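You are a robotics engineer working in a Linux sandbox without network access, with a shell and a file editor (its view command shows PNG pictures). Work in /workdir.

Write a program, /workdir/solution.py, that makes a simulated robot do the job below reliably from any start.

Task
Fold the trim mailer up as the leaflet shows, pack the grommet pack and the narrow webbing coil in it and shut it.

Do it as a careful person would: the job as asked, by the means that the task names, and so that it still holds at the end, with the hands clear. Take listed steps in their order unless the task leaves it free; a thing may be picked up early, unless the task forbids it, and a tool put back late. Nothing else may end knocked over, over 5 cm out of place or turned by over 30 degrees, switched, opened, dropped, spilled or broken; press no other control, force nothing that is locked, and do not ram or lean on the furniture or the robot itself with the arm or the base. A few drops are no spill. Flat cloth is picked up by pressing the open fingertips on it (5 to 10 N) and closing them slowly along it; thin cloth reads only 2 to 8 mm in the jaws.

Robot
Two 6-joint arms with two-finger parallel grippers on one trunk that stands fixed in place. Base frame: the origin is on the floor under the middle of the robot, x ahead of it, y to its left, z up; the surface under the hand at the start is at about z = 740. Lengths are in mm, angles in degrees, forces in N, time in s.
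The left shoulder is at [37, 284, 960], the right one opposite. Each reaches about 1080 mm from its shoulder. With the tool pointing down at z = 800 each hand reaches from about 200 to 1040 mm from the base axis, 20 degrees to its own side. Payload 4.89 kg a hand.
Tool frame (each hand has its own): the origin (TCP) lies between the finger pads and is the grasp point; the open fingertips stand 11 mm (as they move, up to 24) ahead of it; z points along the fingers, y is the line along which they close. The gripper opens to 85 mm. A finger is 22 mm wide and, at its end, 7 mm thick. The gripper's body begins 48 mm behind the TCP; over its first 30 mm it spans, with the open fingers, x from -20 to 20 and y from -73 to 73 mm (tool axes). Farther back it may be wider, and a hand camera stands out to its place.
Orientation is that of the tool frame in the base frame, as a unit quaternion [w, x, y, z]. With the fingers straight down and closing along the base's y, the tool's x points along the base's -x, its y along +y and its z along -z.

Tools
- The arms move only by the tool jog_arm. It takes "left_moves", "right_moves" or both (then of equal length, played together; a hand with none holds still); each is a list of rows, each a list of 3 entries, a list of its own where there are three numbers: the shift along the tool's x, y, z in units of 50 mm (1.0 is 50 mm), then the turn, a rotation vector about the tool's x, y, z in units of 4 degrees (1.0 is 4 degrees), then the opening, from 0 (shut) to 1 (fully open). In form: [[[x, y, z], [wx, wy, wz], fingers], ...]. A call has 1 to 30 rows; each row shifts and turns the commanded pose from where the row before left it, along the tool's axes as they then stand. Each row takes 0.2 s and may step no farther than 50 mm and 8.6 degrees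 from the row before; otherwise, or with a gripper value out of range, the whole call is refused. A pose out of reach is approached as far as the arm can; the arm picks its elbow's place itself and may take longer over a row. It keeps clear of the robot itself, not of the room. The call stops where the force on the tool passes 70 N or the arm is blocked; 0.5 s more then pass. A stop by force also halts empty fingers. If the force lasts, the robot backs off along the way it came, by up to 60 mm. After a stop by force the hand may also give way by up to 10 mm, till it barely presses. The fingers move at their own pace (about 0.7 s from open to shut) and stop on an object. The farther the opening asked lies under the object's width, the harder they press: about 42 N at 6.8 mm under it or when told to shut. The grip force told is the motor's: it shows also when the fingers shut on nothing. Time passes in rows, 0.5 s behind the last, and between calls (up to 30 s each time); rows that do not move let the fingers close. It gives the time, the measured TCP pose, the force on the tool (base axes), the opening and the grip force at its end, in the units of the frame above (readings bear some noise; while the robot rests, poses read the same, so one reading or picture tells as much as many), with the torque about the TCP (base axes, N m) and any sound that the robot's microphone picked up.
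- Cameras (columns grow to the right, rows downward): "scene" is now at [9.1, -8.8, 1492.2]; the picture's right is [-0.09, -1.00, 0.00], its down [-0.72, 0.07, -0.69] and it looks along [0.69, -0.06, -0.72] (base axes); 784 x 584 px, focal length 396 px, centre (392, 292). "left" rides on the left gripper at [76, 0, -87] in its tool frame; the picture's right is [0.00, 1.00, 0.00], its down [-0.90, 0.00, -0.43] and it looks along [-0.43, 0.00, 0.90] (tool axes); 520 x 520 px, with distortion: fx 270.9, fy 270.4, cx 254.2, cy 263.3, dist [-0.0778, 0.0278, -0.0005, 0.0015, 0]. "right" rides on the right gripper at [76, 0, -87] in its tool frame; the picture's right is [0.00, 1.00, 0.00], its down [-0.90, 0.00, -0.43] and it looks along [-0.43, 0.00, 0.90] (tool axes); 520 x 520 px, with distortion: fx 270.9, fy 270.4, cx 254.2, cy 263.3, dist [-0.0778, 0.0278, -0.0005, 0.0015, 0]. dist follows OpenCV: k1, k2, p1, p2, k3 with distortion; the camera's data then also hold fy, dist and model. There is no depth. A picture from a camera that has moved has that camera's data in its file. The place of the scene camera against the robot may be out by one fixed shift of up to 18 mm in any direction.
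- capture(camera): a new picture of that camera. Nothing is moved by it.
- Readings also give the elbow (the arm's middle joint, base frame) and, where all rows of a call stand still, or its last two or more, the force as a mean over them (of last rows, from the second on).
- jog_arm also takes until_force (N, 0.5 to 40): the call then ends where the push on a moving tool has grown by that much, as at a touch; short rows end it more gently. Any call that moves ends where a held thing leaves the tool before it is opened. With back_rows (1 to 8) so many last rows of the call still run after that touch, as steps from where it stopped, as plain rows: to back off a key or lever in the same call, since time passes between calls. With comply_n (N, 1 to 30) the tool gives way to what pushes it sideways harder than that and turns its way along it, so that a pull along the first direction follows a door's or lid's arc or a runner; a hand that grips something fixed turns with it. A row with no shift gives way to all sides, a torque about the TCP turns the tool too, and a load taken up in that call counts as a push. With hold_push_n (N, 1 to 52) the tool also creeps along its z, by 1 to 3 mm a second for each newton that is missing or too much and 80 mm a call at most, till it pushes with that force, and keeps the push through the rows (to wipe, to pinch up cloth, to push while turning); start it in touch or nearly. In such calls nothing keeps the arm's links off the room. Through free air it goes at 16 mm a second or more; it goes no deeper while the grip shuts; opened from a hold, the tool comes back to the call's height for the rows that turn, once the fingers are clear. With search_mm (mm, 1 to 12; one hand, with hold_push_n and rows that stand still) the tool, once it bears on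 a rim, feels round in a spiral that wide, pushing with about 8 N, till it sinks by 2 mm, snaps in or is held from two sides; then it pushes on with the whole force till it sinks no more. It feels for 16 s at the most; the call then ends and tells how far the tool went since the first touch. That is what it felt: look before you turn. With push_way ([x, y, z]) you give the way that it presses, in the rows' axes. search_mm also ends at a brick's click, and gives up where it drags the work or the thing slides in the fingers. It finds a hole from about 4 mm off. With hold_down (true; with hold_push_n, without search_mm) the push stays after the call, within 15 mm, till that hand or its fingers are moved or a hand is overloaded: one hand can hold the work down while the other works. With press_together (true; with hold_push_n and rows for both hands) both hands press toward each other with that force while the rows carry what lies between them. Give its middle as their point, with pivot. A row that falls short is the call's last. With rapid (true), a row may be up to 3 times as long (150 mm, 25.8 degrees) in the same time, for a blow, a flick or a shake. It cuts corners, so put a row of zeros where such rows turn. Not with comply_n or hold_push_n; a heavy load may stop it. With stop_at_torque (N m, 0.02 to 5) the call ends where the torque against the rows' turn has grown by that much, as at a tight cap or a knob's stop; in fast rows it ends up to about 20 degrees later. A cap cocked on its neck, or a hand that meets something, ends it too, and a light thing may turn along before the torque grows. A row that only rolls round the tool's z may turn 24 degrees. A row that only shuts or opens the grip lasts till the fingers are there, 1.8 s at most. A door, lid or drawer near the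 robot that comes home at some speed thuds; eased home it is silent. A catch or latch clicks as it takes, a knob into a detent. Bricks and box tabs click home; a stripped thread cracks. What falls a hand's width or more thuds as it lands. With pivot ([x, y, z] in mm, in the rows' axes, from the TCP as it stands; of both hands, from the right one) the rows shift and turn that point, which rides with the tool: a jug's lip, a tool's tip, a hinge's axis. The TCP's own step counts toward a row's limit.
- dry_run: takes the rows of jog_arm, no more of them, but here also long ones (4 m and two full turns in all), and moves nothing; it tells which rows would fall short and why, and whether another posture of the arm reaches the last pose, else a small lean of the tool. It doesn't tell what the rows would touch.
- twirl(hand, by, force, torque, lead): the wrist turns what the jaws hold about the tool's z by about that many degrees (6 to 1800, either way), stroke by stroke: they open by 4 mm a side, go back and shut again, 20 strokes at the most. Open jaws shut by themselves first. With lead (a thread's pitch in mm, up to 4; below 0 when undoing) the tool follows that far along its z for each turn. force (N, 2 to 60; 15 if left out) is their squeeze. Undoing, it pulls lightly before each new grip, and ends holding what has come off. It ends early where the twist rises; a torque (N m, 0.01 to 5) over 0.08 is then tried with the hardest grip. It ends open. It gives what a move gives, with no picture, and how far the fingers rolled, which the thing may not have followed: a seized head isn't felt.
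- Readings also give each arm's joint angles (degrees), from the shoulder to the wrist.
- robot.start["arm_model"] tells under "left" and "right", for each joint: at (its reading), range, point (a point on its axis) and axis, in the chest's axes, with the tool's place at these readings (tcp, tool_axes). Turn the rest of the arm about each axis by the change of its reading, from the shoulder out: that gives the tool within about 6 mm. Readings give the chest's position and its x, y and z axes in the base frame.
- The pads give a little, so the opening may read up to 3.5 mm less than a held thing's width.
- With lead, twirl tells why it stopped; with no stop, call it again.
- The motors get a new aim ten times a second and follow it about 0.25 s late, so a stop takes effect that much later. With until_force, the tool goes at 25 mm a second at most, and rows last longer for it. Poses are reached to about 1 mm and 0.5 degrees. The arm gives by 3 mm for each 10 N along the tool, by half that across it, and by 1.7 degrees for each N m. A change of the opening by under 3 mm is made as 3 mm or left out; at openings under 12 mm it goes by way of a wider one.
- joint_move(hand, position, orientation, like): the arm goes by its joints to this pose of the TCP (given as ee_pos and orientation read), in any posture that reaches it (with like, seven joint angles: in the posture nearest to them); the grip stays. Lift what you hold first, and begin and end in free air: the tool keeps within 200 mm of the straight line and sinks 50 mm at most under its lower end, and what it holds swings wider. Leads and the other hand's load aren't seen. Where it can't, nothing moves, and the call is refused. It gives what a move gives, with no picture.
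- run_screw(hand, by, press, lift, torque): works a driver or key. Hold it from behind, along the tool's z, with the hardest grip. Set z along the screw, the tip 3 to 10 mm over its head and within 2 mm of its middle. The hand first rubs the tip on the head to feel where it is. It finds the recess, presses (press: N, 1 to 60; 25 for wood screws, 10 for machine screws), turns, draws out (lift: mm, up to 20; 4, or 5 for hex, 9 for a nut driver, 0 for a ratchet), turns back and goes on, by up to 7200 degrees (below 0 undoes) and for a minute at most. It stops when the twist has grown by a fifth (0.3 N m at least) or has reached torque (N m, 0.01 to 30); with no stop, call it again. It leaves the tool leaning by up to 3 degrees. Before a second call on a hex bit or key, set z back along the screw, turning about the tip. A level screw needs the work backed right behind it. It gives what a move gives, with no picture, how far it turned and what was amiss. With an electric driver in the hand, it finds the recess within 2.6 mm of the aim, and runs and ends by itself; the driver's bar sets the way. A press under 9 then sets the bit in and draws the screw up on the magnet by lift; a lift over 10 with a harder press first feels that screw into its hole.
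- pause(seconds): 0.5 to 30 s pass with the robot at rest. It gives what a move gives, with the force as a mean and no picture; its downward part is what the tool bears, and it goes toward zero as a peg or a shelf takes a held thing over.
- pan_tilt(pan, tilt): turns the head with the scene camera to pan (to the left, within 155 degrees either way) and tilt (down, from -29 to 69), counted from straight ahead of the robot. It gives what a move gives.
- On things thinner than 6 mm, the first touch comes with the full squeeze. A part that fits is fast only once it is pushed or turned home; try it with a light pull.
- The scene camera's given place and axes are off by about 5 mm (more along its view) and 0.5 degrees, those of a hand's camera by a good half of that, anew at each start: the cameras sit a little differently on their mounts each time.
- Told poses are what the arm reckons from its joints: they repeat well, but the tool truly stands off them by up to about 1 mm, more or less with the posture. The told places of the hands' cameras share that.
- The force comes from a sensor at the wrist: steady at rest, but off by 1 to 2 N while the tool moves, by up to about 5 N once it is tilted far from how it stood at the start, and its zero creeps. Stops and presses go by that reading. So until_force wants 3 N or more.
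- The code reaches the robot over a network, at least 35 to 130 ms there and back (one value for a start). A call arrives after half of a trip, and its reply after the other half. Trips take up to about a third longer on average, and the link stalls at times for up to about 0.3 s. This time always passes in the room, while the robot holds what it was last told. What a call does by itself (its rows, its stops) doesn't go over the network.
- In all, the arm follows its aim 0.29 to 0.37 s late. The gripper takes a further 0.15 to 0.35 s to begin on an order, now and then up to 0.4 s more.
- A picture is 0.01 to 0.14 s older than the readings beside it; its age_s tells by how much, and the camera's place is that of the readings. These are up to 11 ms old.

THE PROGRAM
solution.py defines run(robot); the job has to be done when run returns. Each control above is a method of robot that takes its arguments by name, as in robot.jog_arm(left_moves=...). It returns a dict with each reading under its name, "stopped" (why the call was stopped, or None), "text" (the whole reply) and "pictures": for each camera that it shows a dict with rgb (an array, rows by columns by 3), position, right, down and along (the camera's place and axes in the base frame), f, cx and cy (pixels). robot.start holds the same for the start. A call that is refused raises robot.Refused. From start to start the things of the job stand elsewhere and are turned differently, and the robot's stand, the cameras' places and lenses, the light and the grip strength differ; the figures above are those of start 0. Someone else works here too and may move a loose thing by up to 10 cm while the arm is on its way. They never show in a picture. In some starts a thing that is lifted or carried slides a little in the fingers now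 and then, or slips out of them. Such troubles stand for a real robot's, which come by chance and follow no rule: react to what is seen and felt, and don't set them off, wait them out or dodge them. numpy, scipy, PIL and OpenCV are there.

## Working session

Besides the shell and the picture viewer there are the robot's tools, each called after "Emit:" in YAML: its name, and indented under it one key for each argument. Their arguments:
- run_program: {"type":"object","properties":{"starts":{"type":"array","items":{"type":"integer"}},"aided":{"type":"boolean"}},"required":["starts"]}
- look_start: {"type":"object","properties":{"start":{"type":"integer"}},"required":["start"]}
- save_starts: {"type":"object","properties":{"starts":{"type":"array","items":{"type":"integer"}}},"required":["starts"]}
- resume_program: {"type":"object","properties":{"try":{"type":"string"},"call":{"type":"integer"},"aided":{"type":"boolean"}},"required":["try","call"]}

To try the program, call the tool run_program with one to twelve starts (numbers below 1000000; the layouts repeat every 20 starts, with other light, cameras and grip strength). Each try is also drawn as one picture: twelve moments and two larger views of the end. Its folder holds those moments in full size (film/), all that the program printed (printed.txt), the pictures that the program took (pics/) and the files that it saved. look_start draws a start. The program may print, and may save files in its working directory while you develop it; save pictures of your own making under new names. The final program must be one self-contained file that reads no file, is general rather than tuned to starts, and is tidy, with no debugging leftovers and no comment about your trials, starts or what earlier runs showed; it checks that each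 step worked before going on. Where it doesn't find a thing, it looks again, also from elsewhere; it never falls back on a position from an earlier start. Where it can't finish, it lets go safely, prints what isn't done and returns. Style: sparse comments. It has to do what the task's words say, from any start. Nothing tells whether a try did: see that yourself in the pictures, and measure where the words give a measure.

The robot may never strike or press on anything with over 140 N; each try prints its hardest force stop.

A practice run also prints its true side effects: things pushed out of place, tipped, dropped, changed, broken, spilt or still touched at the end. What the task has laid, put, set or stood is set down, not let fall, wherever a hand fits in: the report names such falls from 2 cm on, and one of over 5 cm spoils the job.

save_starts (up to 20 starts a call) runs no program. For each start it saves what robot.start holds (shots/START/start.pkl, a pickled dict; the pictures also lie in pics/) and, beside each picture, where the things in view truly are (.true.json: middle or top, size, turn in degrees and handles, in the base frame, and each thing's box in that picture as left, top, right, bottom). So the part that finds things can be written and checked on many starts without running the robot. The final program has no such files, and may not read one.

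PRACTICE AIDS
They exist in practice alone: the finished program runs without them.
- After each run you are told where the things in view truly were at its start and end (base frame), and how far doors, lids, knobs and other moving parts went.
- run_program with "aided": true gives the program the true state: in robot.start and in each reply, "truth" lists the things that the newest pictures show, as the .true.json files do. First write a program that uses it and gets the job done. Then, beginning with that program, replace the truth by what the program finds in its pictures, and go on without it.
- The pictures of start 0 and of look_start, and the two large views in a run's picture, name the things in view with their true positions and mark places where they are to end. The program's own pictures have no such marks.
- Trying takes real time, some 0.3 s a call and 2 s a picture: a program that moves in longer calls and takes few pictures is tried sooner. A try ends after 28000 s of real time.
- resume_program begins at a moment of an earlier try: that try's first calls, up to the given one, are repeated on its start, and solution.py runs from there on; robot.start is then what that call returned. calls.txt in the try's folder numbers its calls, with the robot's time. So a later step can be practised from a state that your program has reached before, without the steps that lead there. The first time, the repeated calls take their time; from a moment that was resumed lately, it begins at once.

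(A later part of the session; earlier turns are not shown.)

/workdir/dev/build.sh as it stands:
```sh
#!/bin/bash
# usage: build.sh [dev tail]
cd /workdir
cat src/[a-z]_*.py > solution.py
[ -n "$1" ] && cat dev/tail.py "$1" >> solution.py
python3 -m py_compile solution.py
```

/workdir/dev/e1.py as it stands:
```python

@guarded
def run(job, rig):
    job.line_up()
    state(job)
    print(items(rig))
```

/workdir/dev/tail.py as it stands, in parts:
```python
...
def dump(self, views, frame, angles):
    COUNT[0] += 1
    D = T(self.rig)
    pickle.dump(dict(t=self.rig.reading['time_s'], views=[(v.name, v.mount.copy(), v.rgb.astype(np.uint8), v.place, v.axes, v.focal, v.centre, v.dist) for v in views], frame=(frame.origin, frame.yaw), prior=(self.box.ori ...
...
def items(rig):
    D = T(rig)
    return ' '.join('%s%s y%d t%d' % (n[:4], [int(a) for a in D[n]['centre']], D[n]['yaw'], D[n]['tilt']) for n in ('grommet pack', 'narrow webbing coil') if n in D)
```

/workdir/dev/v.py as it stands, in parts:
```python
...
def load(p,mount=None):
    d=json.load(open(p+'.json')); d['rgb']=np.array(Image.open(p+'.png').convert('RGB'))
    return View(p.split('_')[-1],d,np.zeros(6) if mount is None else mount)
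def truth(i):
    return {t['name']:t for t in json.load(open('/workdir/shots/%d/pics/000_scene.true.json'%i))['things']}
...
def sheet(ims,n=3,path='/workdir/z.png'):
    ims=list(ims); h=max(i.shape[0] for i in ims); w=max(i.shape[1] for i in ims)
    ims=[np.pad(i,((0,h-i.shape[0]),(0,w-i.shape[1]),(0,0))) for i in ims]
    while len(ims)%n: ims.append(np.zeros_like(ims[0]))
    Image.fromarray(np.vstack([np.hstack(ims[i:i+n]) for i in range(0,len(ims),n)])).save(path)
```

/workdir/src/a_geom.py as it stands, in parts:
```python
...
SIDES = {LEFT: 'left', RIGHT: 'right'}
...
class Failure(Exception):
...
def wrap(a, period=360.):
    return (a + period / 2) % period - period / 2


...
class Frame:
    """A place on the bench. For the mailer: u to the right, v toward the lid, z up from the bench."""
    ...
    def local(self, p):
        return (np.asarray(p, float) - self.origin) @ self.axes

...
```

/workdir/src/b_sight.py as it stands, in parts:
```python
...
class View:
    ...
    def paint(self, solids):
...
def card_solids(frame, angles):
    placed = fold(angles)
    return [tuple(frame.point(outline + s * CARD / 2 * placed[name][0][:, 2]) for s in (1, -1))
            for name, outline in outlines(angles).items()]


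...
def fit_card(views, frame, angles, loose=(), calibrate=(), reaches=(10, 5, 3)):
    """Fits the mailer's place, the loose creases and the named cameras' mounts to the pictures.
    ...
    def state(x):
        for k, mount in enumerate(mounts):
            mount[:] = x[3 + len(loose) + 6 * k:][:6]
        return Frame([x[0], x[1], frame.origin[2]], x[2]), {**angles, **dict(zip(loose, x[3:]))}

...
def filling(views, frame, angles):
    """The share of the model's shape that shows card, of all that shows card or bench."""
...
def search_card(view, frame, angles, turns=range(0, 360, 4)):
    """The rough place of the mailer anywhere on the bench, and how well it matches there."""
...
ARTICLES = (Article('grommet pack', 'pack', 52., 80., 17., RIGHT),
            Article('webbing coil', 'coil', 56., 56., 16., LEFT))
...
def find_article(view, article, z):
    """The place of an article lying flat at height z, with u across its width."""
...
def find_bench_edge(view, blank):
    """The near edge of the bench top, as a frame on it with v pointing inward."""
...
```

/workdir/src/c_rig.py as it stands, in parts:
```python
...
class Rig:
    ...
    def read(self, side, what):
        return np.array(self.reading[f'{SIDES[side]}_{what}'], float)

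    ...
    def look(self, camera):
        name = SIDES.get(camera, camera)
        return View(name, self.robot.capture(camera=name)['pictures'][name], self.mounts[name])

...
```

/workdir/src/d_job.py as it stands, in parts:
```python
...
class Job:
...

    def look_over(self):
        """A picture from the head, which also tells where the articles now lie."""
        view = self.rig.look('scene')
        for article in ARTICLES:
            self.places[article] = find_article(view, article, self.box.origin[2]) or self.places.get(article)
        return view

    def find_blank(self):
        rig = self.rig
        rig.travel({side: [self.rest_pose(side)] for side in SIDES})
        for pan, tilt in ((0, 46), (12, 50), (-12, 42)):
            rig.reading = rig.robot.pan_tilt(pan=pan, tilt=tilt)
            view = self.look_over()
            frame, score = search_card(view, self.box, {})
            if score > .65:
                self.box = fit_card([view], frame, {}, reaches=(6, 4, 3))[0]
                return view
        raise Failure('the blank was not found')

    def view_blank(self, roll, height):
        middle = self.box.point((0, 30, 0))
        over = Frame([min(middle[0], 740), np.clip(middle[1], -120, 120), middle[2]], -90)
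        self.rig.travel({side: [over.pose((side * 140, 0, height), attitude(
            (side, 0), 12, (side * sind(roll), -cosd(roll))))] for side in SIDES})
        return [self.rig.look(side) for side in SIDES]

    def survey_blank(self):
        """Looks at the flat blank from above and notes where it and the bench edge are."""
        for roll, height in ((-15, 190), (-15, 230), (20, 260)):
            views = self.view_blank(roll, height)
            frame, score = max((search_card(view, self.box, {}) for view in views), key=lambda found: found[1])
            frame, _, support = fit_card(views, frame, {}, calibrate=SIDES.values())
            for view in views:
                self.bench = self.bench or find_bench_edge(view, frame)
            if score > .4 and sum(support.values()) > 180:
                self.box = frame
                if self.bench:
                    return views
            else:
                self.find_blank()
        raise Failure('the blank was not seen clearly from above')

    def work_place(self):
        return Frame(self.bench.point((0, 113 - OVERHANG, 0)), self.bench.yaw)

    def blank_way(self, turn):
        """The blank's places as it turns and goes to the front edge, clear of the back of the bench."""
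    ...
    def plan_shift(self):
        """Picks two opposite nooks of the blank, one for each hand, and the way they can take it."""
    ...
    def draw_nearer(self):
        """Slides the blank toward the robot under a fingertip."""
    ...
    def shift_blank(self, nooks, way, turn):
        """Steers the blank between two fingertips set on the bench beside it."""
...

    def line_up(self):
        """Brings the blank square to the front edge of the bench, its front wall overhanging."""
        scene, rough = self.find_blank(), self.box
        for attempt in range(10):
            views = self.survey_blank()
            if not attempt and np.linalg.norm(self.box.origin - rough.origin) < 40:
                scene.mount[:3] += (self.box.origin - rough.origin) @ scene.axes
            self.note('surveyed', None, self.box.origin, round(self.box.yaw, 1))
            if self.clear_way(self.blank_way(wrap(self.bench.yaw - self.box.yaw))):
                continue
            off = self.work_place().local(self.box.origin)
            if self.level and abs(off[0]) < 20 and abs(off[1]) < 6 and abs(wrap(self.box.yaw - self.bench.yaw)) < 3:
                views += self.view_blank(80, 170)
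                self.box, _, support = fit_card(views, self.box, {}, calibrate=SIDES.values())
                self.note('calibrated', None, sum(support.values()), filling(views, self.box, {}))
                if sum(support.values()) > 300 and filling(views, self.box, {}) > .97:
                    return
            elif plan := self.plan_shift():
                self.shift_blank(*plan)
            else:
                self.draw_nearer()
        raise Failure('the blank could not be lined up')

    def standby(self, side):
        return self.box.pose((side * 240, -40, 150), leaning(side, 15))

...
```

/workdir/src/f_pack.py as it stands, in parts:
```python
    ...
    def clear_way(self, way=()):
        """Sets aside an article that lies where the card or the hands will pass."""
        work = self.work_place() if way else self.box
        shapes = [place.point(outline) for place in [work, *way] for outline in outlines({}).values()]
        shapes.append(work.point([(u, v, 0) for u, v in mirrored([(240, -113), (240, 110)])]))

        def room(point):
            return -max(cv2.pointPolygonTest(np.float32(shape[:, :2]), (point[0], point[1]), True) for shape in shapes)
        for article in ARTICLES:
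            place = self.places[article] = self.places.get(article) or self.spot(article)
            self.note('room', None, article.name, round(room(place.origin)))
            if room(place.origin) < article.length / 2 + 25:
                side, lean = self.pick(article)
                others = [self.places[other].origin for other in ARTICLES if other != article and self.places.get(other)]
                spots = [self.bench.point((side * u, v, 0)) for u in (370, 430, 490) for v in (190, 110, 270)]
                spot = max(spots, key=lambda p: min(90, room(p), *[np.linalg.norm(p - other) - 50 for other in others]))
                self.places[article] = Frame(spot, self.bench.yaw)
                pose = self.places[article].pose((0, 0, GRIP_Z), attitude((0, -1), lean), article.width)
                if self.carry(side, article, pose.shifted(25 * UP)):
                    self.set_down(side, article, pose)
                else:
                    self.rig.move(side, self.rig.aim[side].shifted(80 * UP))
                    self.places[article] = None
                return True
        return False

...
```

```bash
cd /workdir; python3 - <<'E'
s=open('src/d_job.py').read()
a=s.index('    def look_over'); b=s.index('    def find_blank')
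s=s[:a]+'''    def mark_articles(self, view):
        for article in ARTICLES:
            self.places[article] = find_article(view, article, self.box.origin[2]) or self.places.get(article)

    def look_over(self):
        """A picture from the head, which also tells where the articles now lie."""
        view = self.rig.look('scene')
        self.mark_articles(view)
        return view

'''+s[b:]
a=s.index('    def survey_blank'); b=s.index('    def work_place')
s=s[:a]+'''    def survey_blank(self, calibrate=False):
        """Looks at the flat blank from above; its known outline can also true up the hand cameras."""
        for roll, height in ((-15, 190), (-15, 230), (20, 260)):
            views = self.view_blank(roll, height)
            frame, score = max((search_card(view, self.box, {}) for view in views), key=lambda found: found[1])
            if score > .4:
                self.box = frame
                views += self.view_blank(80, 170) if calibrate else []
                self.box, _, support = fit_card(views, frame, {}, calibrate=SIDES.values() if calibrate else ())
                self.note('surveyed', None, self.box.origin, round(self.box.yaw, 1), sum(support.values()), round(filling(views, self.box, {}), 3))
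                if sum(support.values()) > 70 * len(views) and filling(views, self.box, {}) > .97:
                    for view in views:
                        self.bench = self.bench or find_bench_edge(view, self.box)
                    if self.bench:
                        return
            self.find_blank()
        raise Failure('the blank was not seen clearly from above')

'''+s[b:]
a=s.index('    def line_up'); b=s.index('    def standby')
s=s[:a]+'''    def lined_up(self):
        off = self.work_place().local(self.box.origin)
        return self.level and abs(off[0]) < 20 and abs(off[1]) < 8 and abs(wrap(self.box.yaw - self.bench.yaw)) < 3

    def line_up(self):
        """Brings the blank square to the front edge of the bench, its front wall overhanging."""
        scene, rough = self.find_blank(), self.box
        self.survey_blank(calibrate=True)
        state(self)
        if np.linalg.norm(self.box.origin - rough.origin) < 45:
            scene.mount[:3] += (self.box.origin - rough.origin) @ scene.axes
            self.mark_articles(scene)
        for _ in range(14):
            if self.clear_way(self.blank_way(wrap(self.bench.yaw - self.box.yaw))):
                self.survey_blank()
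            elif self.lined_up():
                return
            else:
                plan = self.plan_shift()
                self.shift_blank(*plan) if plan else self.draw_nearer()
                self.survey_blank(calibrate=self.lined_up())
        raise Failure('the blank could not be lined up')

'''+s[b:]
open('src/d_job.py','w').write(s)
s=open('src/f_pack.py').read()
s=s.replace("            self.note('room', None, article.name, round(room(place.origin)))\n","")
open('src/f_pack.py','w').write(s)
E
dev/build.sh dev/e1.py
```

```text
(no output)
```

Emit:
run_program:
  starts: [25,38,29,33]
  aided: true

```text
start 25: the program ran to its end; ended at 51 s after 36 calls; force stops 0; side effects: none; picture: runs/036_start25/film.png
truly, at the start (base frame, mm): trim mailer middle [690.0, 30.0, 741.0], turned -90.0 degrees; grommet pack middle [751.0, -246.0, 748.0], turned 20.0 degrees; trim mailer inside top [694.0, 30.0, 743.0], turned -90.0 degrees; narrow webbing coil middle [818.0, 324.0, 748.0], turned -70.0 degrees; trim mailer right front ear middle [606.0, -85.0, 741.0], turned to -0.0 degrees (shut 90.0, open 0.0); trim mailer right inner wall middle [689.0, -157.0, 741.0], turned to 0.0 degrees (shut 90.0, open 0.0); trim mailer right wall top middle [690.0, -125.0, 741.0], turned to 0.0 degrees (shut 90.0, open 0.0); trim mailer right outer wall middle [690.0, -93.0, 741.0], turned to -0.0 degrees (shut 90.0, open 0.0); trim mailer left front ear middle [606.0, 145.0, 741.0], turned to -0.0 degrees (shut 90.0, open 0.0); trim mailer front wall middle [605.0, 30.0, 741.0], turned to 0.0 degrees (shut 90.0, open 0.0); trim mailer left inner wall middle [691.0, 216.0, 741.0], turned to 0.0 degrees (shut 90.0, open 0.0); trim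 mailer left wall top middle [691.0, 185.0, 741.0], turned to 0.0 degrees (shut 90.0, open 0.0); trim mailer left outer wall middle [691.0, 152.0, 741.0], turned to -0.0 degrees (shut 90.0, open 0.0); trim mailer right back ear middle [774.0, -85.0, 741.0], turned to 0.0 degrees (shut 90.0, open 0.0); trim mailer left back ear middle [775.0, 144.0, 741.0], turned to 0.0 degrees (shut 90.0, open 0.0); trim mailer back wall middle [776.0, 29.0, 741.0], turned to -0.0 degrees (shut 90.0, open 0.0)
truly, at the end (base frame, mm): trim mailer middle [637.0, 1.0, 742.0], turned -89.0 degrees; grommet pack middle [742.0, -370.0, 748.0], turned 90.0 degrees; trim mailer inside top [641.0, 1.0, 743.0], turned -89.0 degrees; narrow webbing coil middle [818.0, 324.0, 748.0], turned -70.0 degrees; trim mailer right wall top middle [640.0, -154.0, 742.0], turned to 0.0 degrees (shut 90.0, open 0.0); trim mailer left wall top middle [633.0, 155.0, 742.0], turned to 0.0 degrees (shut 90.0, open 0.0); trim mailer right outer wall middle [639.0, -122.0, 742.0], turned to 0.1 degrees (shut 90.0, open 0.0); trim mailer left outer wall middle [634.0, 123.0, 742.0], turned to -0.0 degrees (shut 90.0, open 0.0); trim mailer right inner wall middle [641.0, -186.0, 742.0], turned to 0.0 degrees (shut 90.0, open 0.0); trim mailer left inner wall middle [633.0, 187.0, 742.0], turned to 0.0 degrees (shut 90.0, open 0.0); trim mailer left back ear middle [718.0, 117.0, 742.0], turned to 0.2 degrees (shut 90.0, open 0.0); trim mailer right back ear middle [723.0, -112.0, 742.0], turned to 0.1 degrees (shut 90.0, open 0.0); trim mailer right front ear middle [555.0, -116.0, 742.0], turned to 0.0 degrees (shut 90.0, open 0.0); trim mailer left front ear middle [550.0, 114.0, 742.0], turned to 0.0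 degrees (shut 90.0, open 0.0); trim mailer left lid wing middle [805.0, 107.0, 742.0], turned to 0.1 degrees (shut 90.0, open 0.0); trim mailer right lid wing middle [809.0, -99.0, 742.0], turned to 0.1 degrees (shut 90.0, open 0.0)
truly, parts that move: trim mailer right front ear turns from 90 (shut) to 0 (open) degrees: -0 at the start, -0 to -0 on the way, 0 at the end; trim mailer right inner wall turns from 90 (shut) to 0 (open) degrees: 0 at the start, 0 to 0 on the way, 0 at the end; trim mailer right wall top turns from 90 (shut) to 0 (open) degrees: 0 at the start, 0 to 0 on the way, 0 at the end; trim mailer right outer wall turns from 90 (shut) to 0 (open) degrees: -0 at the start, -0 to 0.1 on the way, 0.1 at the end; trim mailer left front ear turns from 90 (shut) to 0 (open) degrees: -0 at the start, -0 to -0 on the way, 0 at the end; trim mailer front wall turns from 90 (shut) to 0 (open) degrees: 0 at the start, 0 to 0 on the way, -0 at the end; trim mailer left inner wall turns from 90 (shut) to 0 (open) degrees: 0 at the start, 0 to 0 on the way, 0 at the end; trim mailer left wall top turns from 90 (shut) to 0 (open) degrees: 0 at the start, 0 to 0 on the way, 0 at the end
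 11.1 surveyed [689.4  30.5 740. ] -90.2 905 1.0 |  | 690,30 y-90 | L(0,0,0) R(0,0,0)   
STATE job.box = Frame([689.4, 30.5, 740.0], -90.22); job.bench = Frame([552.4, 0.0, 740.0], -89.67); job.level = {} ; job.rig.mounts.update({'left': vec(*[-5.13, 0.54, 6.99, -0.14, 0.57, 0.19]), 'right': vec(*[0.61, 0.21, 5.92, 0.09, -0.16, -0.26])})
 16.3 over grommet pack [ 750. -247.  740.] (array([ 752., -247.,  740.]), 20) |  | 690,30 y-90 | L(-0,0,-0) R(0,0,0) [245.7  49.3 111.5]  
 20.4 down None |  | 690,30 y-90 | L(-0,1,-0) R(-1,1,-0) [275.2  62.7  15.9]  
 22.6 gripped 52.1 |  | 690,30 y-90 | L(0,1,-0) R(-0,1,-0) [277.9  63.6   6.8]  
 26.2 carried 52.1 |  | 690,30 y-90 | L(0,1,-0) R(0,0,0) [399.6  55.7  32.1]  
 27.1 carried 52.1 |  | 690,30 y-90 | L(0,1,-0) R(0,0,0) [399.8  56.1  20.9]  
 29.1 set 52.1 |  | 690,30 y-90 | L(0,0,-1) R(1,-0,1) [399.9  56.2   7.3]  stopped in row 7 (right hand): the force on the to
 34.9 surveyed [689.8  30.4 740. ] -90.2 510 1.0 |  | 690,30 y-90 | L(0,0,0) R(0,0,0)   
 51.3 surveyed [636.1   1.1 739.6] -88.8 691 1.0 |  | 637,1 y-89 | L(0,0,0) R(0,0,0)   
STATE job.box = Frame([636.1, 1.1, 739.6], -88.79); job.bench = Frame([552.4, 0.0, 739.6], -89.67); job.level = {-1: 739.6, 1: 740.1} ; job.rig.mounts.update({'scene': vec(*[0.78, -15.0, 14.52, 0.0, 0.0, 0.0]), 'left': vec(*[-5.27, 0.08, 7.28, -0.17, 0.57, 0.19]), 'right': vec(*[1.0, -0.46, 5.98, 0.01, -0.15, -0.25])})
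grom[742, -370, 748] y90 t0 narr[818, 324, 748] y-70 t0

start 38: the program ran to its end; ended at 136 s after 100 calls; force stops 0; side effects: none; picture: runs/036_start38/film.png
truly, at the start (base frame, mm): trim mailer middle [781.0, 3.0, 741.0], turned 156.0 degrees; grommet pack middle [931.0, -197.0, 748.0], turned -61.0 degrees; trim mailer inside top [779.0, -1.0, 743.0], turned 156.0 degrees; narrow webbing coil middle [926.0, 150.0, 748.0], turned -36.0 degrees; trim mailer right front ear middle [709.0, 126.0, 741.0], turned to -0.0 degrees (shut 90.0, open 0.0); trim mailer right inner wall middle [610.0, 78.0, 741.0], turned to 0.0 degrees (shut 90.0, open 0.0); trim mailer right wall top middle [639.0, 65.0, 741.0], turned to 0.0 degrees (shut 90.0, open 0.0); trim mailer right outer wall middle [668.0, 52.0, 741.0], turned to -0.0 degrees (shut 90.0, open 0.0); trim mailer front wall middle [815.0, 81.0, 741.0], turned to 0.0 degrees (shut 90.0, open 0.0); trim mailer right back ear middle [642.0, -28.0, 741.0], turned to 0.0 degrees (shut 90.0, open 0.0)
truly, at the end (base frame, mm): trim mailer middle [639.0, 0.0, 742.0], turned -91.0 degrees; grommet pack middle [746.0, -368.0, 748.0], turned -90.0 degrees; trim mailer inside top [643.0, 0.0, 743.0], turned -91.0 degrees; narrow webbing coil middle [740.0, 373.0, 748.0], turned -14.0 degrees; trim mailer left wall top middle [642.0, 154.0, 742.0], turned to 0.1 degrees (shut 90.0, open 0.0); trim mailer left outer wall middle [641.0, 122.0, 742.0], turned to 0.0 degrees (shut 90.0, open 0.0); trim mailer right wall top middle [636.0, -155.0, 742.0], turned to 0.0 degrees (shut 90.0, open 0.0); trim mailer right outer wall middle [636.0, -123.0, 742.0], turned to 0.0 degrees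 (shut 90.0, open 0.0); trim mailer left inner wall middle [642.0, 186.0, 742.0], turned to 0.0 degrees (shut 90.0, open 0.0); trim mailer right inner wall middle [635.0, -187.0, 742.0], turned to 0.0 degrees (shut 90.0, open 0.0); trim mailer right back ear middle [721.0, -117.0, 742.0], turned to -0.0 degrees (shut 90.0, open 0.0); trim mailer left back ear middle [725.0, 113.0, 742.0], turned to 0.1 degrees (shut 90.0, open 0.0); trim mailer left front ear middle [557.0, 116.0, 742.0], turned to 0.0 degrees (shut 90.0, open 0.0); trim mailer right front ear middle [552.0, -114.0, 742.0], turned to 0.1 degrees (shut 90.0, open 0.0); trim mailer right lid wing middle [807.0, -107.0, 742.0], turned to 0.1 degrees (shut 90.0, open 0.0); trim mailer left lid wing middle [811.0, 100.0, 742.0], turned to 0.1 degrees (shut 90.0, open 0.0)
truly, parts that move: trim mailer right front ear turns from 90 (shut) to 0 (open) degrees: -0 at the start, -0 to 0.1 on the way, 0.1 at the end; trim mailer right inner wall turns from 90 (shut) to 0 (open) degrees: 0 at the start, 0 to 0 on the way, 0 at the end; trim mailer right wall top turns from 90 (shut) to 0 (open) degrees: 0 at the start, 0 to 0 on the way, 0 at the end; trim mailer right outer wall turns from 90 (shut) to 0 (open) degrees: -0 at the start, -0 to -0 on the way, 0 at the end; trim mailer front wall turns from 90 (shut) to 0 (open) degrees: 0 at the start, -0.2 to 0.1 on the way, -0 at the end; trim mailer right back ear turns from 90 (shut) to 0 (open) degrees: 0 at the start, -0.1 to 0.1 on the way, -0 at the end; trim mailer tuck flap turns from 90 (shut) to 0 (open) degrees: -0 at the start, -0 to -0 on the way, 0 at the end; trim mailer lid turns from 90 (shut) to 0 (open) degrees: -0 at the start, -0 to 0.1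 on the way, 0 at the end
3.9, 740.0], 156.81); job.bench = Frame([553.2, 0.0, 740.0], -89.39); job.level = {} ; job.rig.mounts.update({'left': vec(*[0.83, -1.73, 6.85, 0.1, 0.17, -0.41]), 'right': vec(*[2.69, 0.82, 4.98, 0.01, 0.26, -0.22])})
 14.2 over grommet pack [ 932. -195.  740.] (array([ 931., -196.,  740.]), 120) |  | 781,3 y156 | L(-0,-0,0) R(0,0,0) [-191.3  156.7  108.7]  
 18.1 down None |  | 781,3 y156 | L(-0,-0,0) R(-0,1,0) [-215.4  127.1   17.3]  
 20.1 gripped 52.5 |  | 781,3 y156 | L(-1,-0,0) R(-0,1,0) [-217.7  124.4    8.5]  
 23.6 carried 52.5 |  | 781,3 y156 | L(-0,-0,0) R(0,0,0) [-115.2  355.    32.9]  
 24.4 carried 52.5 |  | 781,3 y156 | L(-0,-1,0) R(0,0,0) [-115.2  354.8   21.9]  
 26.4 set 52.5 |  | 781,3 y156 | L(-0,-1,0) R(-0,0,1) [-115.3  354.7    9.5]  stopped in row 7 (right hand): the force on the to
 32.9 surveyed [780.2   4.  740. ] 156.8 491 1.0 |  | 781,3 y156 | L(0,0,0) R(0,0,0)   
 35.8 over webbing coil [925. 151. 740.] (array([926., 150., 740.]), 0) |  | 781,3 y156 | L(0,0,0) R(-0,0,-0) [ -31.6 -187.3  108. ]  
 39.4 down None |  | 781,3 y156 | L(-0,0,0) R(-0,0,0) [ -72.9 -190.9   15.9]  
 41.4 gripped 54.8 |  | 781,3 y156 | L(-0,-0,-0) R(-0,0,-0) [ -75.9 -192.3    7.5]  
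 44.9 carried 54.0 |  | 781,3 y156 | L(0,0,0) R(-0,0,-0) [ 182.  -322.6   31.8]  
 45.8 carried 54.0 |  | 781,3 y156 | L(0,0,0) R(0,1,-0) [ 182.1 -323.2   21.1]  
 47.8 set 54.0 |  | 781,3 y156 | L(-1,-0,1) R(-0,0,-0) [ 182.1 -323.2    7.6]  stopped in row 7 (left hand): the force on the too
 53.0 surveyed [780.1   3.9 740. ] 156.8 488 1.0 |  | 781,3 y156 | L(0,0,0) R(0,0,0)   
 68.2 surveyed [722.7   3.2 740. ] 159.9 417 1.0 |  | 723,2 y160 | L(0,0,0) R(0,0,0)   
 80.3 surveyed [687.4   1.9 739.5] -176.2 367 0.999 |  | 687,2 y-176 | L(0,0,0) R(0,0,0)   
 97.0 surveyed [680.   13.  739.5] -126.9 774 1.0 |  | 680,12 y-127 | L(0,0,0) R(0,0,0)   
111.3 surveyed [651.7   4.6 739.5] -100.9 778 1.0 |  | 652,4 y-101 | L(0,0,0) R(0,0,0)   
123.7 surveyed [641.2   0.4 739.5] -92.4 759 1.0 |  | 641,0 y-93 | L(0,0,0) R(0,0,0)   
135.6 surveyed [638.7  -0.1 739.5] -90.8 757 1.0 |  | 639,0 y-91 | L(0,0,0) R(0,0,0)   
STATE job.box = Frame([638.7, -0.1, 739.5], -90.81); job.bench = Frame([553.2, 0.0, 739.5], -89.39); job.level = {-1: 739.8, 1: 739.5} ; job.rig.mounts.update({'scene': vec(*[-9.16, -7.31, 7.04, 0.0, 0.0, 0.0]), 'left': vec(*[-0.22, -3.11, 7.01, -0.16, 0.3, -0.3]), 'right': vec(*[3.78, 0.01, 5.53, -0.1, 0.08, -0.15])})
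grom[746, -368, 748] y-90 t0 narr[740, 373, 748] y-14 t0

start 29: the program ran to its end; ended at 8 s after 7 calls; force stops 0; side effects: none; picture: runs/036_start29/film.png
truly, at the start (base frame, mm): trim mailer middle [756.0, 97.0, 741.0], turned 140.0 degrees; grommet pack middle [970.0, -309.0, 748.0], turned -40.0 degrees; trim mailer inside top [753.0, 94.0, 743.0], turned 140.0 degrees; narrow webbing coil middle [902.0, 260.0, 748.0], turned -57.0 degrees; trim mailer right front ear middle [723.0, 236.0, 741.0], turned to -0.0 degrees (shut 90.0, open 0.0); trim mailer right inner wall middle [614.0, 218.0, 741.0], turned to 0.0 degrees (shut 90.0, open 0.0); trim mailer right wall top middle [638.0, 198.0, 741.0], turned to 0.0 degrees (shut 90.0, open 0.0); trim mailer right outer wall middle [663.0, 177.0, 741.0], turned to -0.0 degrees (shut 90.0, open 0.0); trim mailer front wall middle [811.0, 162.0, 741.0], turned to 0.0 degrees (shut 90.0, open 0.0); trim mailer right back ear middle [614.0, 108.0, 741.0], turned to 0.0 degrees (shut 90.0, open 0.0); trim mailer left lid wing middle [724.0, -99.0, 741.0], turned to 0.0 degrees (shut 90.0, open 0.0); trim mailer tuck flap middle [594.0, -93.0, 741.0], turned to -0.0 degrees (shut 90.0, open 0.0); trim mailer back wall middle [700.0, 32.0, 741.0], turned to -0.0 degrees (shut 90.0, open 0.0); trim mailer lid middle [646.0, -32.0, 741.0], turned to -0.0 degrees (shut 90.0, open 0.0); trim mailer left back ear middle [789.0, -41.0, 741.0], turned to 0.0 degrees (shut 90.0, open 0.0); trim mailer right lid wing middle [567.0, 35.0, 741.0], turned to 0.0 degrees (shut 90.0, open 0.0)
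truly, at the end (base frame, mm): trim mailer middle [756.0, 97.0, 741.0], turned 140.0 degrees; grommet pack middle [970.0, -309.0, 748.0], turned -40.0 degrees; trim mailer inside top [753.0, 94.0, 743.0], turned 140.0 degrees; narrow webbing coil middle [902.0, 260.0, 748.0], turned -57.0 degrees; trim mailer right inner wall middle [614.0, 218.0, 741.0], turned to 0.0 degrees (shut 90.0, open 0.0); trim mailer right wall top middle [638.0, 198.0, 741.0], turned to 0.0 degrees (shut 90.0, open 0.0)
truly, parts that move: trim mailer right front ear turns from 90 (shut) to 0 (open) degrees: -0 at the start, -0 to -0 on the way, -0 at the end; trim mailer right inner wall turns from 90 (shut) to 0 (open) degrees: 0 at the start, 0 to 0 on the way, 0 at the end; trim mailer right wall top turns from 90 (shut) to 0 (open) degrees: 0 at the start, 0 to 0 on the way, 0 at the end; trim mailer right outer wall turns from 90 (shut) to 0 (open) degrees: -0 at the start, -0 to -0 on the way, -0 at the end; trim mailer front wall turns from 90 (shut) to 0 (open) degrees: 0 at the start, 0 to 0 on the way, 0 at the end; trim mailer right back ear turns from 90 (shut) to 0 (open) degrees: 0 at the start, 0 to 0 on the way, 0 at the end; trim mailer left lid wing turns from 90 (shut) to 0 (open) degrees: 0 at the start, 0 to 0 on the way, 0 at the end; trim mailer tuck flap turns from 90 (shut) to 0 (open) degrees: -0 at the start, -0 to -0 on the way, -0 at the end
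FAILURE the blank was not found
  8.0 fail |  | 756,97 y140 | L(0,0,0) R(-0,1,-1)

start 33: the program ran to its end; ended at 71 s after 50 calls; force stops 0; side effects: none; picture: runs/036_start33/film.png
truly, at the start (base frame, mm): trim mailer middle [699.0, -1.0, 741.0], turned -63.0 degrees; grommet pack middle [839.0, -225.0, 748.0], turned 83.0 degrees; trim mailer inside top [702.0, 1.0, 743.0], turned -63.0 degrees; narrow webbing coil middle [708.0, 279.0, 748.0], turned -68.0 degrees; trim mailer left inner wall middle [614.0, 166.0, 741.0], turned to 0.0 degrees (shut 90.0, open 0.0); trim mailer left wall top middle [629.0, 137.0, 741.0], turned to 0.0 degrees (shut 90.0, open 0.0); trim mailer left outer wall middle [643.0, 108.0, 741.0], turned to -0.0 degrees (shut 90.0, open 0.0); trim mailer left front ear middle [572.0, 63.0, 741.0], turned to -0.0 degrees (shut 90.0, open 0.0); trim mailer left back ear middle [722.0, 140.0, 741.0], turned to 0.0 degrees (shut 90.0, open 0.0); trim mailer right front ear middle [676.0, -141.0, 741.0], turned to -0.0 degrees (shut 90.0, open 0.0); trim mailer front wall middle [623.0, -39.0, 741.0], turned to 0.0 degrees (shut 90.0, open 0.0); trim mailer left lid wing middle [804.0, 168.0, 741.0], turned to 0.0 degrees (shut 90.0, open 0.0); trim mailer right outer wall middle [754.0, -110.0, 741.0], turned to -0.0 degrees (shut 90.0, open 0.0); trim mailer right wall top middle [769.0, -139.0, 741.0], turned to 0.0 degrees (shut 90.0, open 0.0); trim mailer back wall middle [775.0, 38.0, 741.0], turned to -0.0 degrees (shut 90.0, open 0.0); trim mailer right inner wall middle [783.0, -167.0, 741.0], turned to 0.0 degrees (shut 90.0, open 0.0)
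truly, at the end (base frame, mm): trim mailer middle [634.0, 1.0, 742.0], turned -89.0 degrees; grommet pack middle [743.0, -368.0, 748.0], turned 90.0 degrees; trim mailer inside top [638.0, 1.0, 743.0], turned -89.0 degrees; narrow webbing coil middle [738.0, 372.0, 748.0], turned -55.0 degrees; trim mailer right wall top middle [638.0, -154.0, 742.0], turned to 0.0 degrees (shut 90.0, open 0.0); trim mailer right outer wall middle [637.0, -121.0, 742.0], turned to 0.0 degrees (shut 90.0, open 0.0); trim mailer left wall top middle [631.0, 156.0, 742.0], turned to 0.0 degrees (shut 90.0, open 0.0); trim mailer left outer wall middle [632.0, 124.0, 742.0], turned to -0.0 degrees (shut 90.0, open 0.0); trim mailer right inner wall middle [639.0, -186.0, 742.0], turned to 0.0 degrees (shut 90.0, open 0.0); trim mailer left inner wall middle [630.0, 188.0, 742.0], turned to 0.0 degrees (shut 90.0, open 0.0); trim mailer left back ear middle [716.0, 118.0, 742.0], turned to 0.0 degrees (shut 90.0, open 0.0); trim mailer right back ear middle [721.0, -112.0, 742.0], turned to 0.0 degrees (shut 90.0, open 0.0); trim mailer right front ear middle [553.0, -116.0, 742.0], turned to 0.1 degrees (shut 90.0, open 0.0); trim mailer left front ear middle [548.0, 114.0, 742.0], turned to 0.0 degrees (shut 90.0, open 0.0); trim mailer left lid wing middle [803.0, 108.0, 742.0], turned to 0.0 degrees (shut 90.0, open 0.0); trim mailer right lid wing middle [807.0, -98.0, 742.0], turned to 0.0 degrees (shut 90.0, open 0.0)
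truly, parts that move: trim mailer left inner wall turns from 90 (shut) to 0 (open) degrees: 0 at the start, 0 to 0 on the way, 0 at the end; trim mailer left wall top turns from 90 (shut) to 0 (open) degrees: 0 at the start, 0 to 0 on the way, 0 at the end; trim mailer left outer wall turns from 90 (shut) to 0 (open) degrees: -0 at the start, -0 to -0 on the way, -0 at the end; trim mailer left front ear turns from 90 (shut) to 0 (open) degrees: -0 at the start, -0 to -0 on the way, 0 at the end; trim mailer left back ear turns from 90 (shut) to 0 (open) degrees: 0 at the start, 0 to 0 on the way, 0 at the end; trim mailer right front ear turns from 90 (shut) to 0 (open) degrees: -0 at the start, -0 to 0.1 on the way, 0.1 at the end; trim mailer front wall turns from 90 (shut) to 0 (open) degrees: 0 at the start, 0 to 0 on the way, -0 at the end; trim mailer left lid wing turns from 90 (shut) to 0 (open) degrees: 0 at the start, 0 to 0 on the way, 0 at the end
 11.5 surveyed [697.5  -1.5 740. ] -62.5 871 0.999 |  | 699,-1 y-63 | L(0,0,0) R(0,0,0)   
STATE job.box = Frame([697.5, -1.5, 740.0], -62.51); job.bench = Frame([550.2, 0.0, 740.0], -89.53); job.level = {} ; job.rig.mounts.update({'left': vec(*[-0.27, 2.81, 3.92, 0.41, 0.41, -0.29]), 'right': vec(*[-1.32, -2.08, 1.88, 0.03, 0.28, -0.43])})
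 15.3 over grommet pack [ 838. -227.  740.] (array([ 839., -224.,  740.]), 84) |  | 699,-1 y-63 | L(0,0,0) R(0,0,0) [246.3  -8.8 111.8]  
 19.5 down None |  | 699,-1 y-63 | L(0,-1,0) R(-0,-0,0) [260.9  19.7  17.5]  
 21.7 gripped 51.9 |  | 699,-1 y-63 | L(0,-1,0) R(0,0,1) [262.4  22.1   8.5]  
 24.6 carried 51.9 |  | 699,-1 y-63 | L(-0,-1,0) R(0,0,0) [ 346.1 -130.5   33.1]  
 25.7 carried 51.9 |  | 699,-1 y-63 | L(-0,-1,0) R(0,0,0) [ 346.1 -129.9   22.5]  
 27.9 set 51.9 |  | 699,-1 y-63 | L(0,-1,0) R(-1,-0,1) [ 346.1 -129.6    8.7]  stopped in row 8 (right hand): the force on the to
 33.6 surveyed [697.6  -1.7 740. ] -62.5 474 1.0 |  | 699,-1 y-63 | L(0,0,0) R(0,0,0)   
 36.8 over webbing coil [712. 281. 740.] (array([707., 277., 740.]), 0) |  | 699,-1 y-63 | L(0,0,0) R(-1,0,-0) [-266.3  116.5  110.7]  
 40.7 down None |  | 699,-1 y-63 | L(1,0,-0) R(-1,-0,-0) [-244.9  134.6   15.9]  
 42.9 gripped 56.0 |  | 699,-1 y-63 | L(1,0,-1) R(-1,-0,-0) [-243.1  136.7    7.6]  
 45.7 carried 56.0 |  | 699,-1 y-63 | L(0,0,0) R(-1,-0,-0) [-313.3  206.7   32.5]  
 46.7 carried 56.0 |  | 699,-1 y-63 | L(0,0,0) R(-1,0,-0) [-313.2  206.9   21.9]  
 48.8 set 56.0 |  | 699,-1 y-63 | L(1,-1,1) R(-1,0,-0) [-313.4  206.9    7.6]  stopped in row 7 (left hand): the force on the too
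 53.3 surveyed [697.6  -1.6 740. ] -62.5 471 1.0 |  | 699,-1 y-63 | L(0,0,0) R(0,0,0)   
 70.7 surveyed [633.4   0.5 739.4] -88.4 729 0.996 |  | 634,1 y-89 | L(0,0,0) R(0,0,0)   
STATE job.box = Frame([633.4, 0.5, 739.4], -88.36); job.bench = Frame([550.2, 0.0, 739.4], -89.53); job.level = {-1: 739.5, 1: 739.4} ; job.rig.mounts.update({'scene': vec(*[6.82, 3.1, -3.01, 0.0, 0.0, 0.0]), 'left': vec(*[1.07, 0.26, 4.72, -0.05, 0.19, -0.24]), 'right': vec(*[0.08, -2.74, 1.88, -0.05, -0.0, -0.23])})
grom[743, -368, 748] y90 t0 narr[738, 372, 748] y-55 t0
```

```bash
cd /workdir; cat > dev/t15.py <<'E'
exec(open('/workdir/dev/v.py').read())
ims=[]
def masks(v):
    m=np.zeros(v.rgb.shape,np.uint8); m[v.masks['card']]=(120,90,50); m[v.masks['pack']]=(255,255,0); m[v.masks['coil']]=(255,0,0); m[v.bench]=(0,0,200); return m
if __name__=='__main__':
  ps=sorted(glob.glob('/workdir/runs/036_start29/pics/*scene.png'))
  for p in ps:
    v=load(p[:-4]); f,s=search_card(v,Frame([700,0,740],0),{}); print(p[-14:],f.origin,f.yaw,s)
  v=load(ps[1][:-4]); sheet([v.rgb.astype(np.uint8),masks(v)],2)
E
python3 dev/t15.py
```

```text
/000_scene.png [748.  98. 740.] 140.0 0.5319030284881592
/003_scene.png [752.  98. 740.] 140.0 0.5012437701225281
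/005_scene.png [748.  98. 740.] 140.0 0.5292634963989258
/007_scene.png [752. 102. 740.] 140.0 0.48149481415748596
```

View /workdir/z.png

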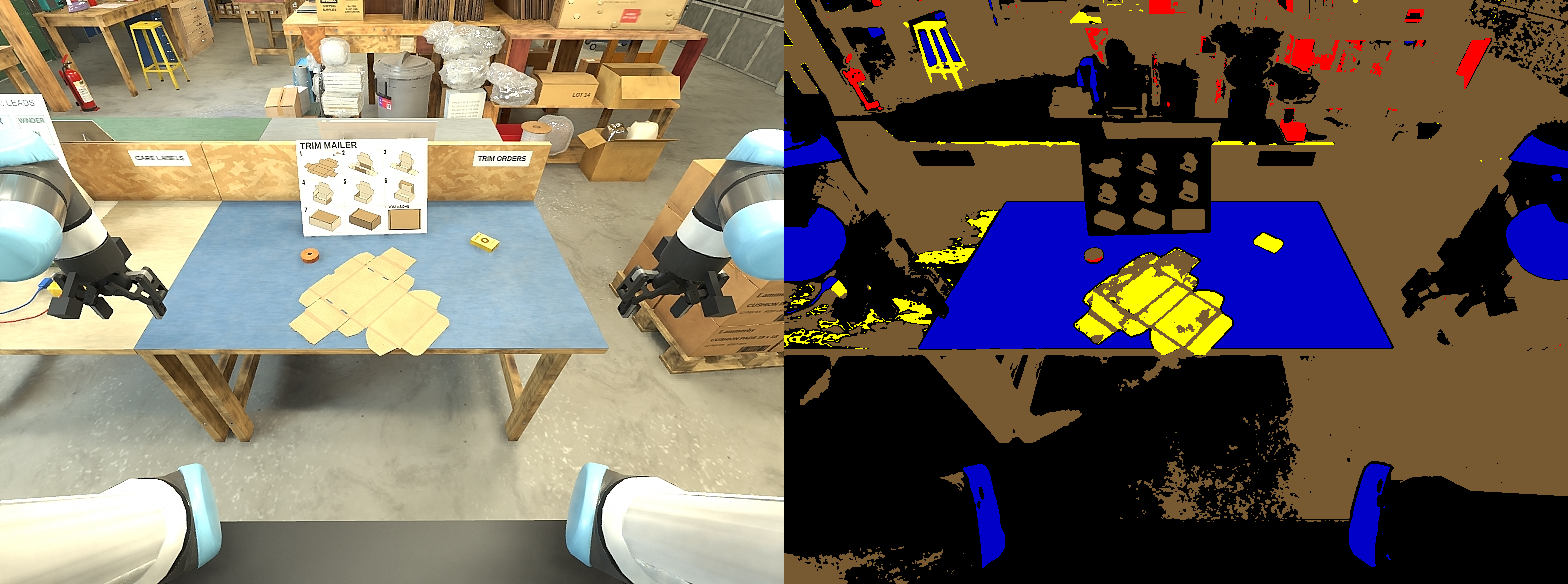

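Emit:
save_starts:
  starts: [20,21,22,23,24,25,26,27,28,29,30,31,32,33,34,35,36,37,38,39]

```text
shots/20: start.pkl, pics/000_scene.true.json, pics/000_right.true.json, pics/000_left.true.json
shots/21: start.pkl, pics/000_scene.true.json, pics/000_right.true.json, pics/000_left.true.json
shots/22: start.pkl, pics/000_scene.true.json, pics/000_right.true.json, pics/000_left.true.json
shots/23: start.pkl, pics/000_scene.true.json, pics/000_right.true.json, pics/000_left.true.json
shots/24: start.pkl, pics/000_scene.true.json, pics/000_right.true.json, pics/000_left.true.json
shots/25: start.pkl, pics/000_scene.true.json, pics/000_right.true.json, pics/000_left.true.json
shots/26: start.pkl, pics/000_scene.true.json, pics/000_right.true.json, pics/000_left.true.json
shots/27: start.pkl, pics/000_scene.true.json, pics/000_right.true.json, pics/000_left.true.json
shots/28: start.pkl, pics/000_scene.true.json, pics/000_right.true.json, pics/000_left.true.json
shots/29: start.pkl, pics/000_scene.true.json, pics/000_right.true.json, pics/000_left.true.json
shots/30: start.pkl, pics/000_scene.true.json, pics/000_right.true.json, pics/000_left.true.json
shots/31: start.pkl, pics/000_scene.true.json, pics/000_right.true.json, pics/000_left.true.json
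shots/32: start.pkl, pics/000_scene.true.json, pics/000_right.true.json, pics/000_left.true.json
shots/33: start.pkl, pics/000_scene.true.json, pics/000_right.true.json, pics/000_left.true.json
shots/34: start.pkl, pics/000_scene.true.json, pics/000_right.true.json, pics/000_left.true.json
shots/35: start.pkl, pics/000_scene.true.json, pics/000_right.true.json, pics/000_left.true.json
shots/36: start.pkl, pics/000_scene.true.json, pics/000_right.true.json, pics/000_left.true.json
shots/37: start.pkl, pics/000_scene.true.json, pics/000_right.true.json, pics/000_left.true.json
shots/38: start.pkl, pics/000_scene.true.json, pics/000_right.true.json, pics/000_left.true.json
shots/39: start.pkl, pics/000_scene.true.json, pics/000_right.true.json, pics/000_left.true.json
```

Emit:
save_starts:
  starts: [40,41,42,43,44,45,46,47,48,49,50,51,52,53,54,55,56,57,58,59]

```text
shots/40: start.pkl, pics/000_scene.true.json, pics/000_right.true.json, pics/000_left.true.json
shots/41: start.pkl, pics/000_scene.true.json, pics/000_right.true.json, pics/000_left.true.json
shots/42: start.pkl, pics/000_scene.true.json, pics/000_right.true.json, pics/000_left.true.json
shots/43: start.pkl, pics/000_scene.true.json, pics/000_right.true.json, pics/000_left.true.json
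shots/44: start.pkl, pics/000_scene.true.json, pics/000_right.true.json, pics/000_left.true.json
shots/45: start.pkl, pics/000_scene.true.json, pics/000_right.true.json, pics/000_left.true.json
shots/46: start.pkl, pics/000_scene.true.json, pics/000_right.true.json, pics/000_left.true.json
shots/47: start.pkl, pics/000_scene.true.json, pics/000_right.true.json, pics/000_left.true.json
shots/48: start.pkl, pics/000_scene.true.json, pics/000_right.true.json, pics/000_left.true.json
shots/49: start.pkl, pics/000_scene.true.json, pics/000_right.true.json, pics/000_left.true.json
shots/50: start.pkl, pics/000_scene.true.json, pics/000_right.true.json, pics/000_left.true.json
shots/51: start.pkl, pics/000_scene.true.json, pics/000_right.true.json, pics/000_left.true.json
shots/52: start.pkl, pics/000_scene.true.json, pics/000_right.true.json, pics/000_left.true.json
shots/53: start.pkl, pics/000_scene.true.json, pics/000_right.true.json, pics/000_left.true.json
shots/54: start.pkl, pics/000_scene.true.json, pics/000_right.true.json, pics/000_left.true.json
shots/55: start.pkl, pics/000_scene.true.json, pics/000_right.true.json, pics/000_left.true.json
shots/56: start.pkl, pics/000_scene.true.json, pics/000_right.true.json, pics/000_left.true.json
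shots/57: start.pkl, pics/000_scene.true.json, pics/000_right.true.json, pics/000_left.true.json
shots/58: start.pkl, pics/000_scene.true.json, pics/000_right.true.json, pics/000_left.true.json
shots/59: start.pkl, pics/000_scene.true.json, pics/000_right.true.json, pics/000_left.true.json
```

Emit:
save_starts:
  starts: [60,61,62,63,64,65,66,67,68,69,70,71,72,73,74,75,76,77,78,79]

```text
shots/60: start.pkl, pics/000_scene.true.json, pics/000_right.true.json, pics/000_left.true.json
shots/61: start.pkl, pics/000_scene.true.json, pics/000_right.true.json, pics/000_left.true.json
shots/62: start.pkl, pics/000_scene.true.json, pics/000_right.true.json, pics/000_left.true.json
shots/63: start.pkl, pics/000_scene.true.json, pics/000_right.true.json, pics/000_left.true.json
shots/64: start.pkl, pics/000_scene.true.json, pics/000_right.true.json, pics/000_left.true.json
shots/65: start.pkl, pics/000_scene.true.json, pics/000_right.true.json, pics/000_left.true.json
shots/66: start.pkl, pics/000_scene.true.json, pics/000_right.true.json, pics/000_left.true.json
shots/67: start.pkl, pics/000_scene.true.json, pics/000_right.true.json, pics/000_left.true.json
shots/68: start.pkl, pics/000_scene.true.json, pics/000_right.true.json, pics/000_left.true.json
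shots/69: start.pkl, pics/000_scene.true.json, pics/000_right.true.json, pics/000_left.true.json
shots/70: start.pkl, pics/000_scene.true.json, pics/000_right.true.json, pics/000_left.true.json
shots/71: start.pkl, pics/000_scene.true.json, pics/000_right.true.json, pics/000_left.true.json
shots/72: start.pkl, pics/000_scene.true.json, pics/000_right.true.json, pics/000_left.true.json
shots/73: start.pkl, pics/000_scene.true.json, pics/000_right.true.json, pics/000_left.true.json
shots/74: start.pkl, pics/000_scene.true.json, pics/000_right.true.json, pics/000_left.true.json
shots/75: start.pkl, pics/000_scene.true.json, pics/000_right.true.json, pics/000_left.true.json
shots/76: start.pkl, pics/000_scene.true.json, pics/000_right.true.json, pics/000_left.true.json
shots/77: start.pkl, pics/000_scene.true.json, pics/000_right.true.json, pics/000_left.true.json
shots/78: start.pkl, pics/000_scene.true.json, pics/000_right.true.json, pics/000_left.true.json
shots/79: start.pkl, pics/000_scene.true.json, pics/000_right.true.json, pics/000_left.true.json
```

Emit:
save_starts:
  starts: [80,81,82,83,84,85,86,87,88,89,90,91,92,93,94,95,96,97,98,99]

```text
shots/80: start.pkl, pics/000_scene.true.json, pics/000_right.true.json, pics/000_left.true.json
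shots/81: start.pkl, pics/000_scene.true.json, pics/000_right.true.json, pics/000_left.true.json
shots/82: start.pkl, pics/000_scene.true.json, pics/000_right.true.json, pics/000_left.true.json
shots/83: start.pkl, pics/000_scene.true.json, pics/000_right.true.json, pics/000_left.true.json
shots/84: start.pkl, pics/000_scene.true.json, pics/000_right.true.json, pics/000_left.true.json
shots/85: start.pkl, pics/000_scene.true.json, pics/000_right.true.json, pics/000_left.true.json
shots/86: start.pkl, pics/000_scene.true.json, pics/000_right.true.json, pics/000_left.true.json
shots/87: start.pkl, pics/000_scene.true.json, pics/000_right.true.json, pics/000_left.true.json
shots/88: start.pkl, pics/000_scene.true.json, pics/000_right.true.json, pics/000_left.true.json
shots/89: start.pkl, pics/000_scene.true.json, pics/000_right.true.json, pics/000_left.true.json
shots/90: start.pkl, pics/000_scene.true.json, pics/000_right.true.json, pics/000_left.true.json
shots/91: start.pkl, pics/000_scene.true.json, pics/000_right.true.json, pics/000_left.true.json
shots/92: start.pkl, pics/000_scene.true.json, pics/000_right.true.json, pics/000_left.true.json
shots/93: start.pkl, pics/000_scene.true.json, pics/000_right.true.json, pics/000_left.true.json
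shots/94: start.pkl, pics/000_scene.true.json, pics/000_right.true.json, pics/000_left.true.json
shots/95: start.pkl, pics/000_scene.true.json, pics/000_right.true.json, pics/000_left.true.json
shots/96: start.pkl, pics/000_scene.true.json, pics/000_right.true.json, pics/000_left.true.json
shots/97: start.pkl, pics/000_scene.true.json, pics/000_right.true.json, pics/000_left.true.json
shots/98: start.pkl, pics/000_scene.true.json, pics/000_right.true.json, pics/000_left.true.json
shots/99: start.pkl, pics/000_scene.true.json, pics/000_right.true.json, pics/000_left.true.json
```

```bash
cd /workdir; cat > dev/t16.py <<'E'
exec(open('/workdir/dev/v.py').read())
import os
N=('grommet pack','narrow webbing coil')
out=[]
crops=[]
for i in range(100):
    D=truth(i)
    for cam in ('left','right'):
        for t in json.load(open('/workdir/shots/%d/pics/000_%s.true.json'%(i,cam)))['things']: D.setdefault(t['name'],t)
    m=D['trim mailer']; F=Frame([*m['centre'][:2],740],m['yaw'])
    for cam in ('scene','left','right'):
        v=load('/workdir/shots/%d/pics/000_%s'%(i,cam))
        rgb=cv2.GaussianBlur(v.rgb,(0,0),.7)
        model=cv2.erode(v.paint(card_solids(F,{})),np.ones((15,15),np.uint8))>0
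        warm=(v.warmth>10)&~v.dark
        r=dict(i=i,cam=cam,card=rgb[model&warm], bench=rgb[(cv2.dilate(model.astype(np.uint8),np.ones((61,61),np.uint8))>0)&(v.warmth<0)&~v.dark])
        T={t['name']:t for t in json.load(open('/workdir/shots/%d/pics/000_%s.true.json'%(i,cam)))['things']}
        for n,k in zip(N,('pack','coil')):
            if n in T:
                b=[x for kk,x in T[n].items() if 'box' in kk][0]
                l,t,rr,bb=[int(round(x)) for x in b]
                sl=np.s_[max(t,0):bb+1,max(l,0):rr+1]
                w=cv2.erode((warm&(v.paint(card_solids(F,{}))==0)).astype(np.uint8),np.ones((3,3),np.uint8))>0
                r[k]=rgb[sl][w[sl]]
        out.append(r)
pickle.dump(out,open('/workdir/dev/col.pkl','wb'))
E
python3 dev/t16.py; cat > dev/t17.py <<'E'
import pickle,numpy as np,cv2
import matplotlib; matplotlib.use('Agg'); import matplotlib.pyplot as plt
out=pickle.load(open('/workdir/dev/col.pkl','rb'))
hsv=lambda a: cv2.cvtColor(a[None].astype(np.float32)/255,cv2.COLOR_RGB2HSV)[0]
fig,ax=plt.subplots(2,3,figsize=(16,10)); ax=ax.ravel()
C={'card':'k','pack':'y','coil':'r','bench':'b'}
for r in out:
    med={k:np.median(hsv(r[k]),0) for k in C if k in r and len(r[k])>30}
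    mk='o' if r['cam']=='scene' else '+'
    for k,m in med.items():
        if k=='bench': ax[2].plot(m[0],m[1],mk,color=C[k],ms=4); continue
        ax[0].plot(m[0],m[1],mk,color=C[k],ms=4); ax[1].plot(m[2],m[1],mk,color=C[k],ms=4); ax[4].plot(m[2],m[0],mk,color=C[k],ms=4)
        if k!='card' and 'card' in med: ax[3].plot(m[0]-med['card'][0],m[1]-med['card'][1],mk,color=C[k],ms=4)
    if 'card' in med:
        h=hsv(r['card']); 
        for q in (1,99):
            p=np.percentile(h,q,axis=0)-med['card']; ax[3].plot(p[0],p[1],'.',color='g',ms=2)
        if 'bench' in med: ax[5].plot(med['bench'][0],med['card'][0],mk,color='k',ms=4)
for a,t in zip(ax,['hue/sat','val/sat','bench hue/sat','rel to card','val/hue','bench hue/card hue']): a.set_title(t); a.grid()
plt.tight_layout(); plt.savefig('/workdir/z.png',dpi=90)
E
python3 dev/t17.py
```

```text
Traceback (most recent call last):
  File "/workdir/dev/t16.py", line 20, in <module>
    b=[x for kk,x in T[n].items() if 'box' in kk][0]
      ~~~~~~~~~~~~~~~~~~~~~~~~~~~~~~~~~~~~~~~~~~~^^^
IndexError: list index out of range
Traceback (most recent call last):
  File "/workdir/dev/t17.py", line 2, in <module>
    import matplotlib; matplotlib.use('Agg'); import matplotlib.pyplot as plt
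    ^^^^^^^^^^^^^^^^^
ModuleNotFoundError: No module named 'matplotlib'
```

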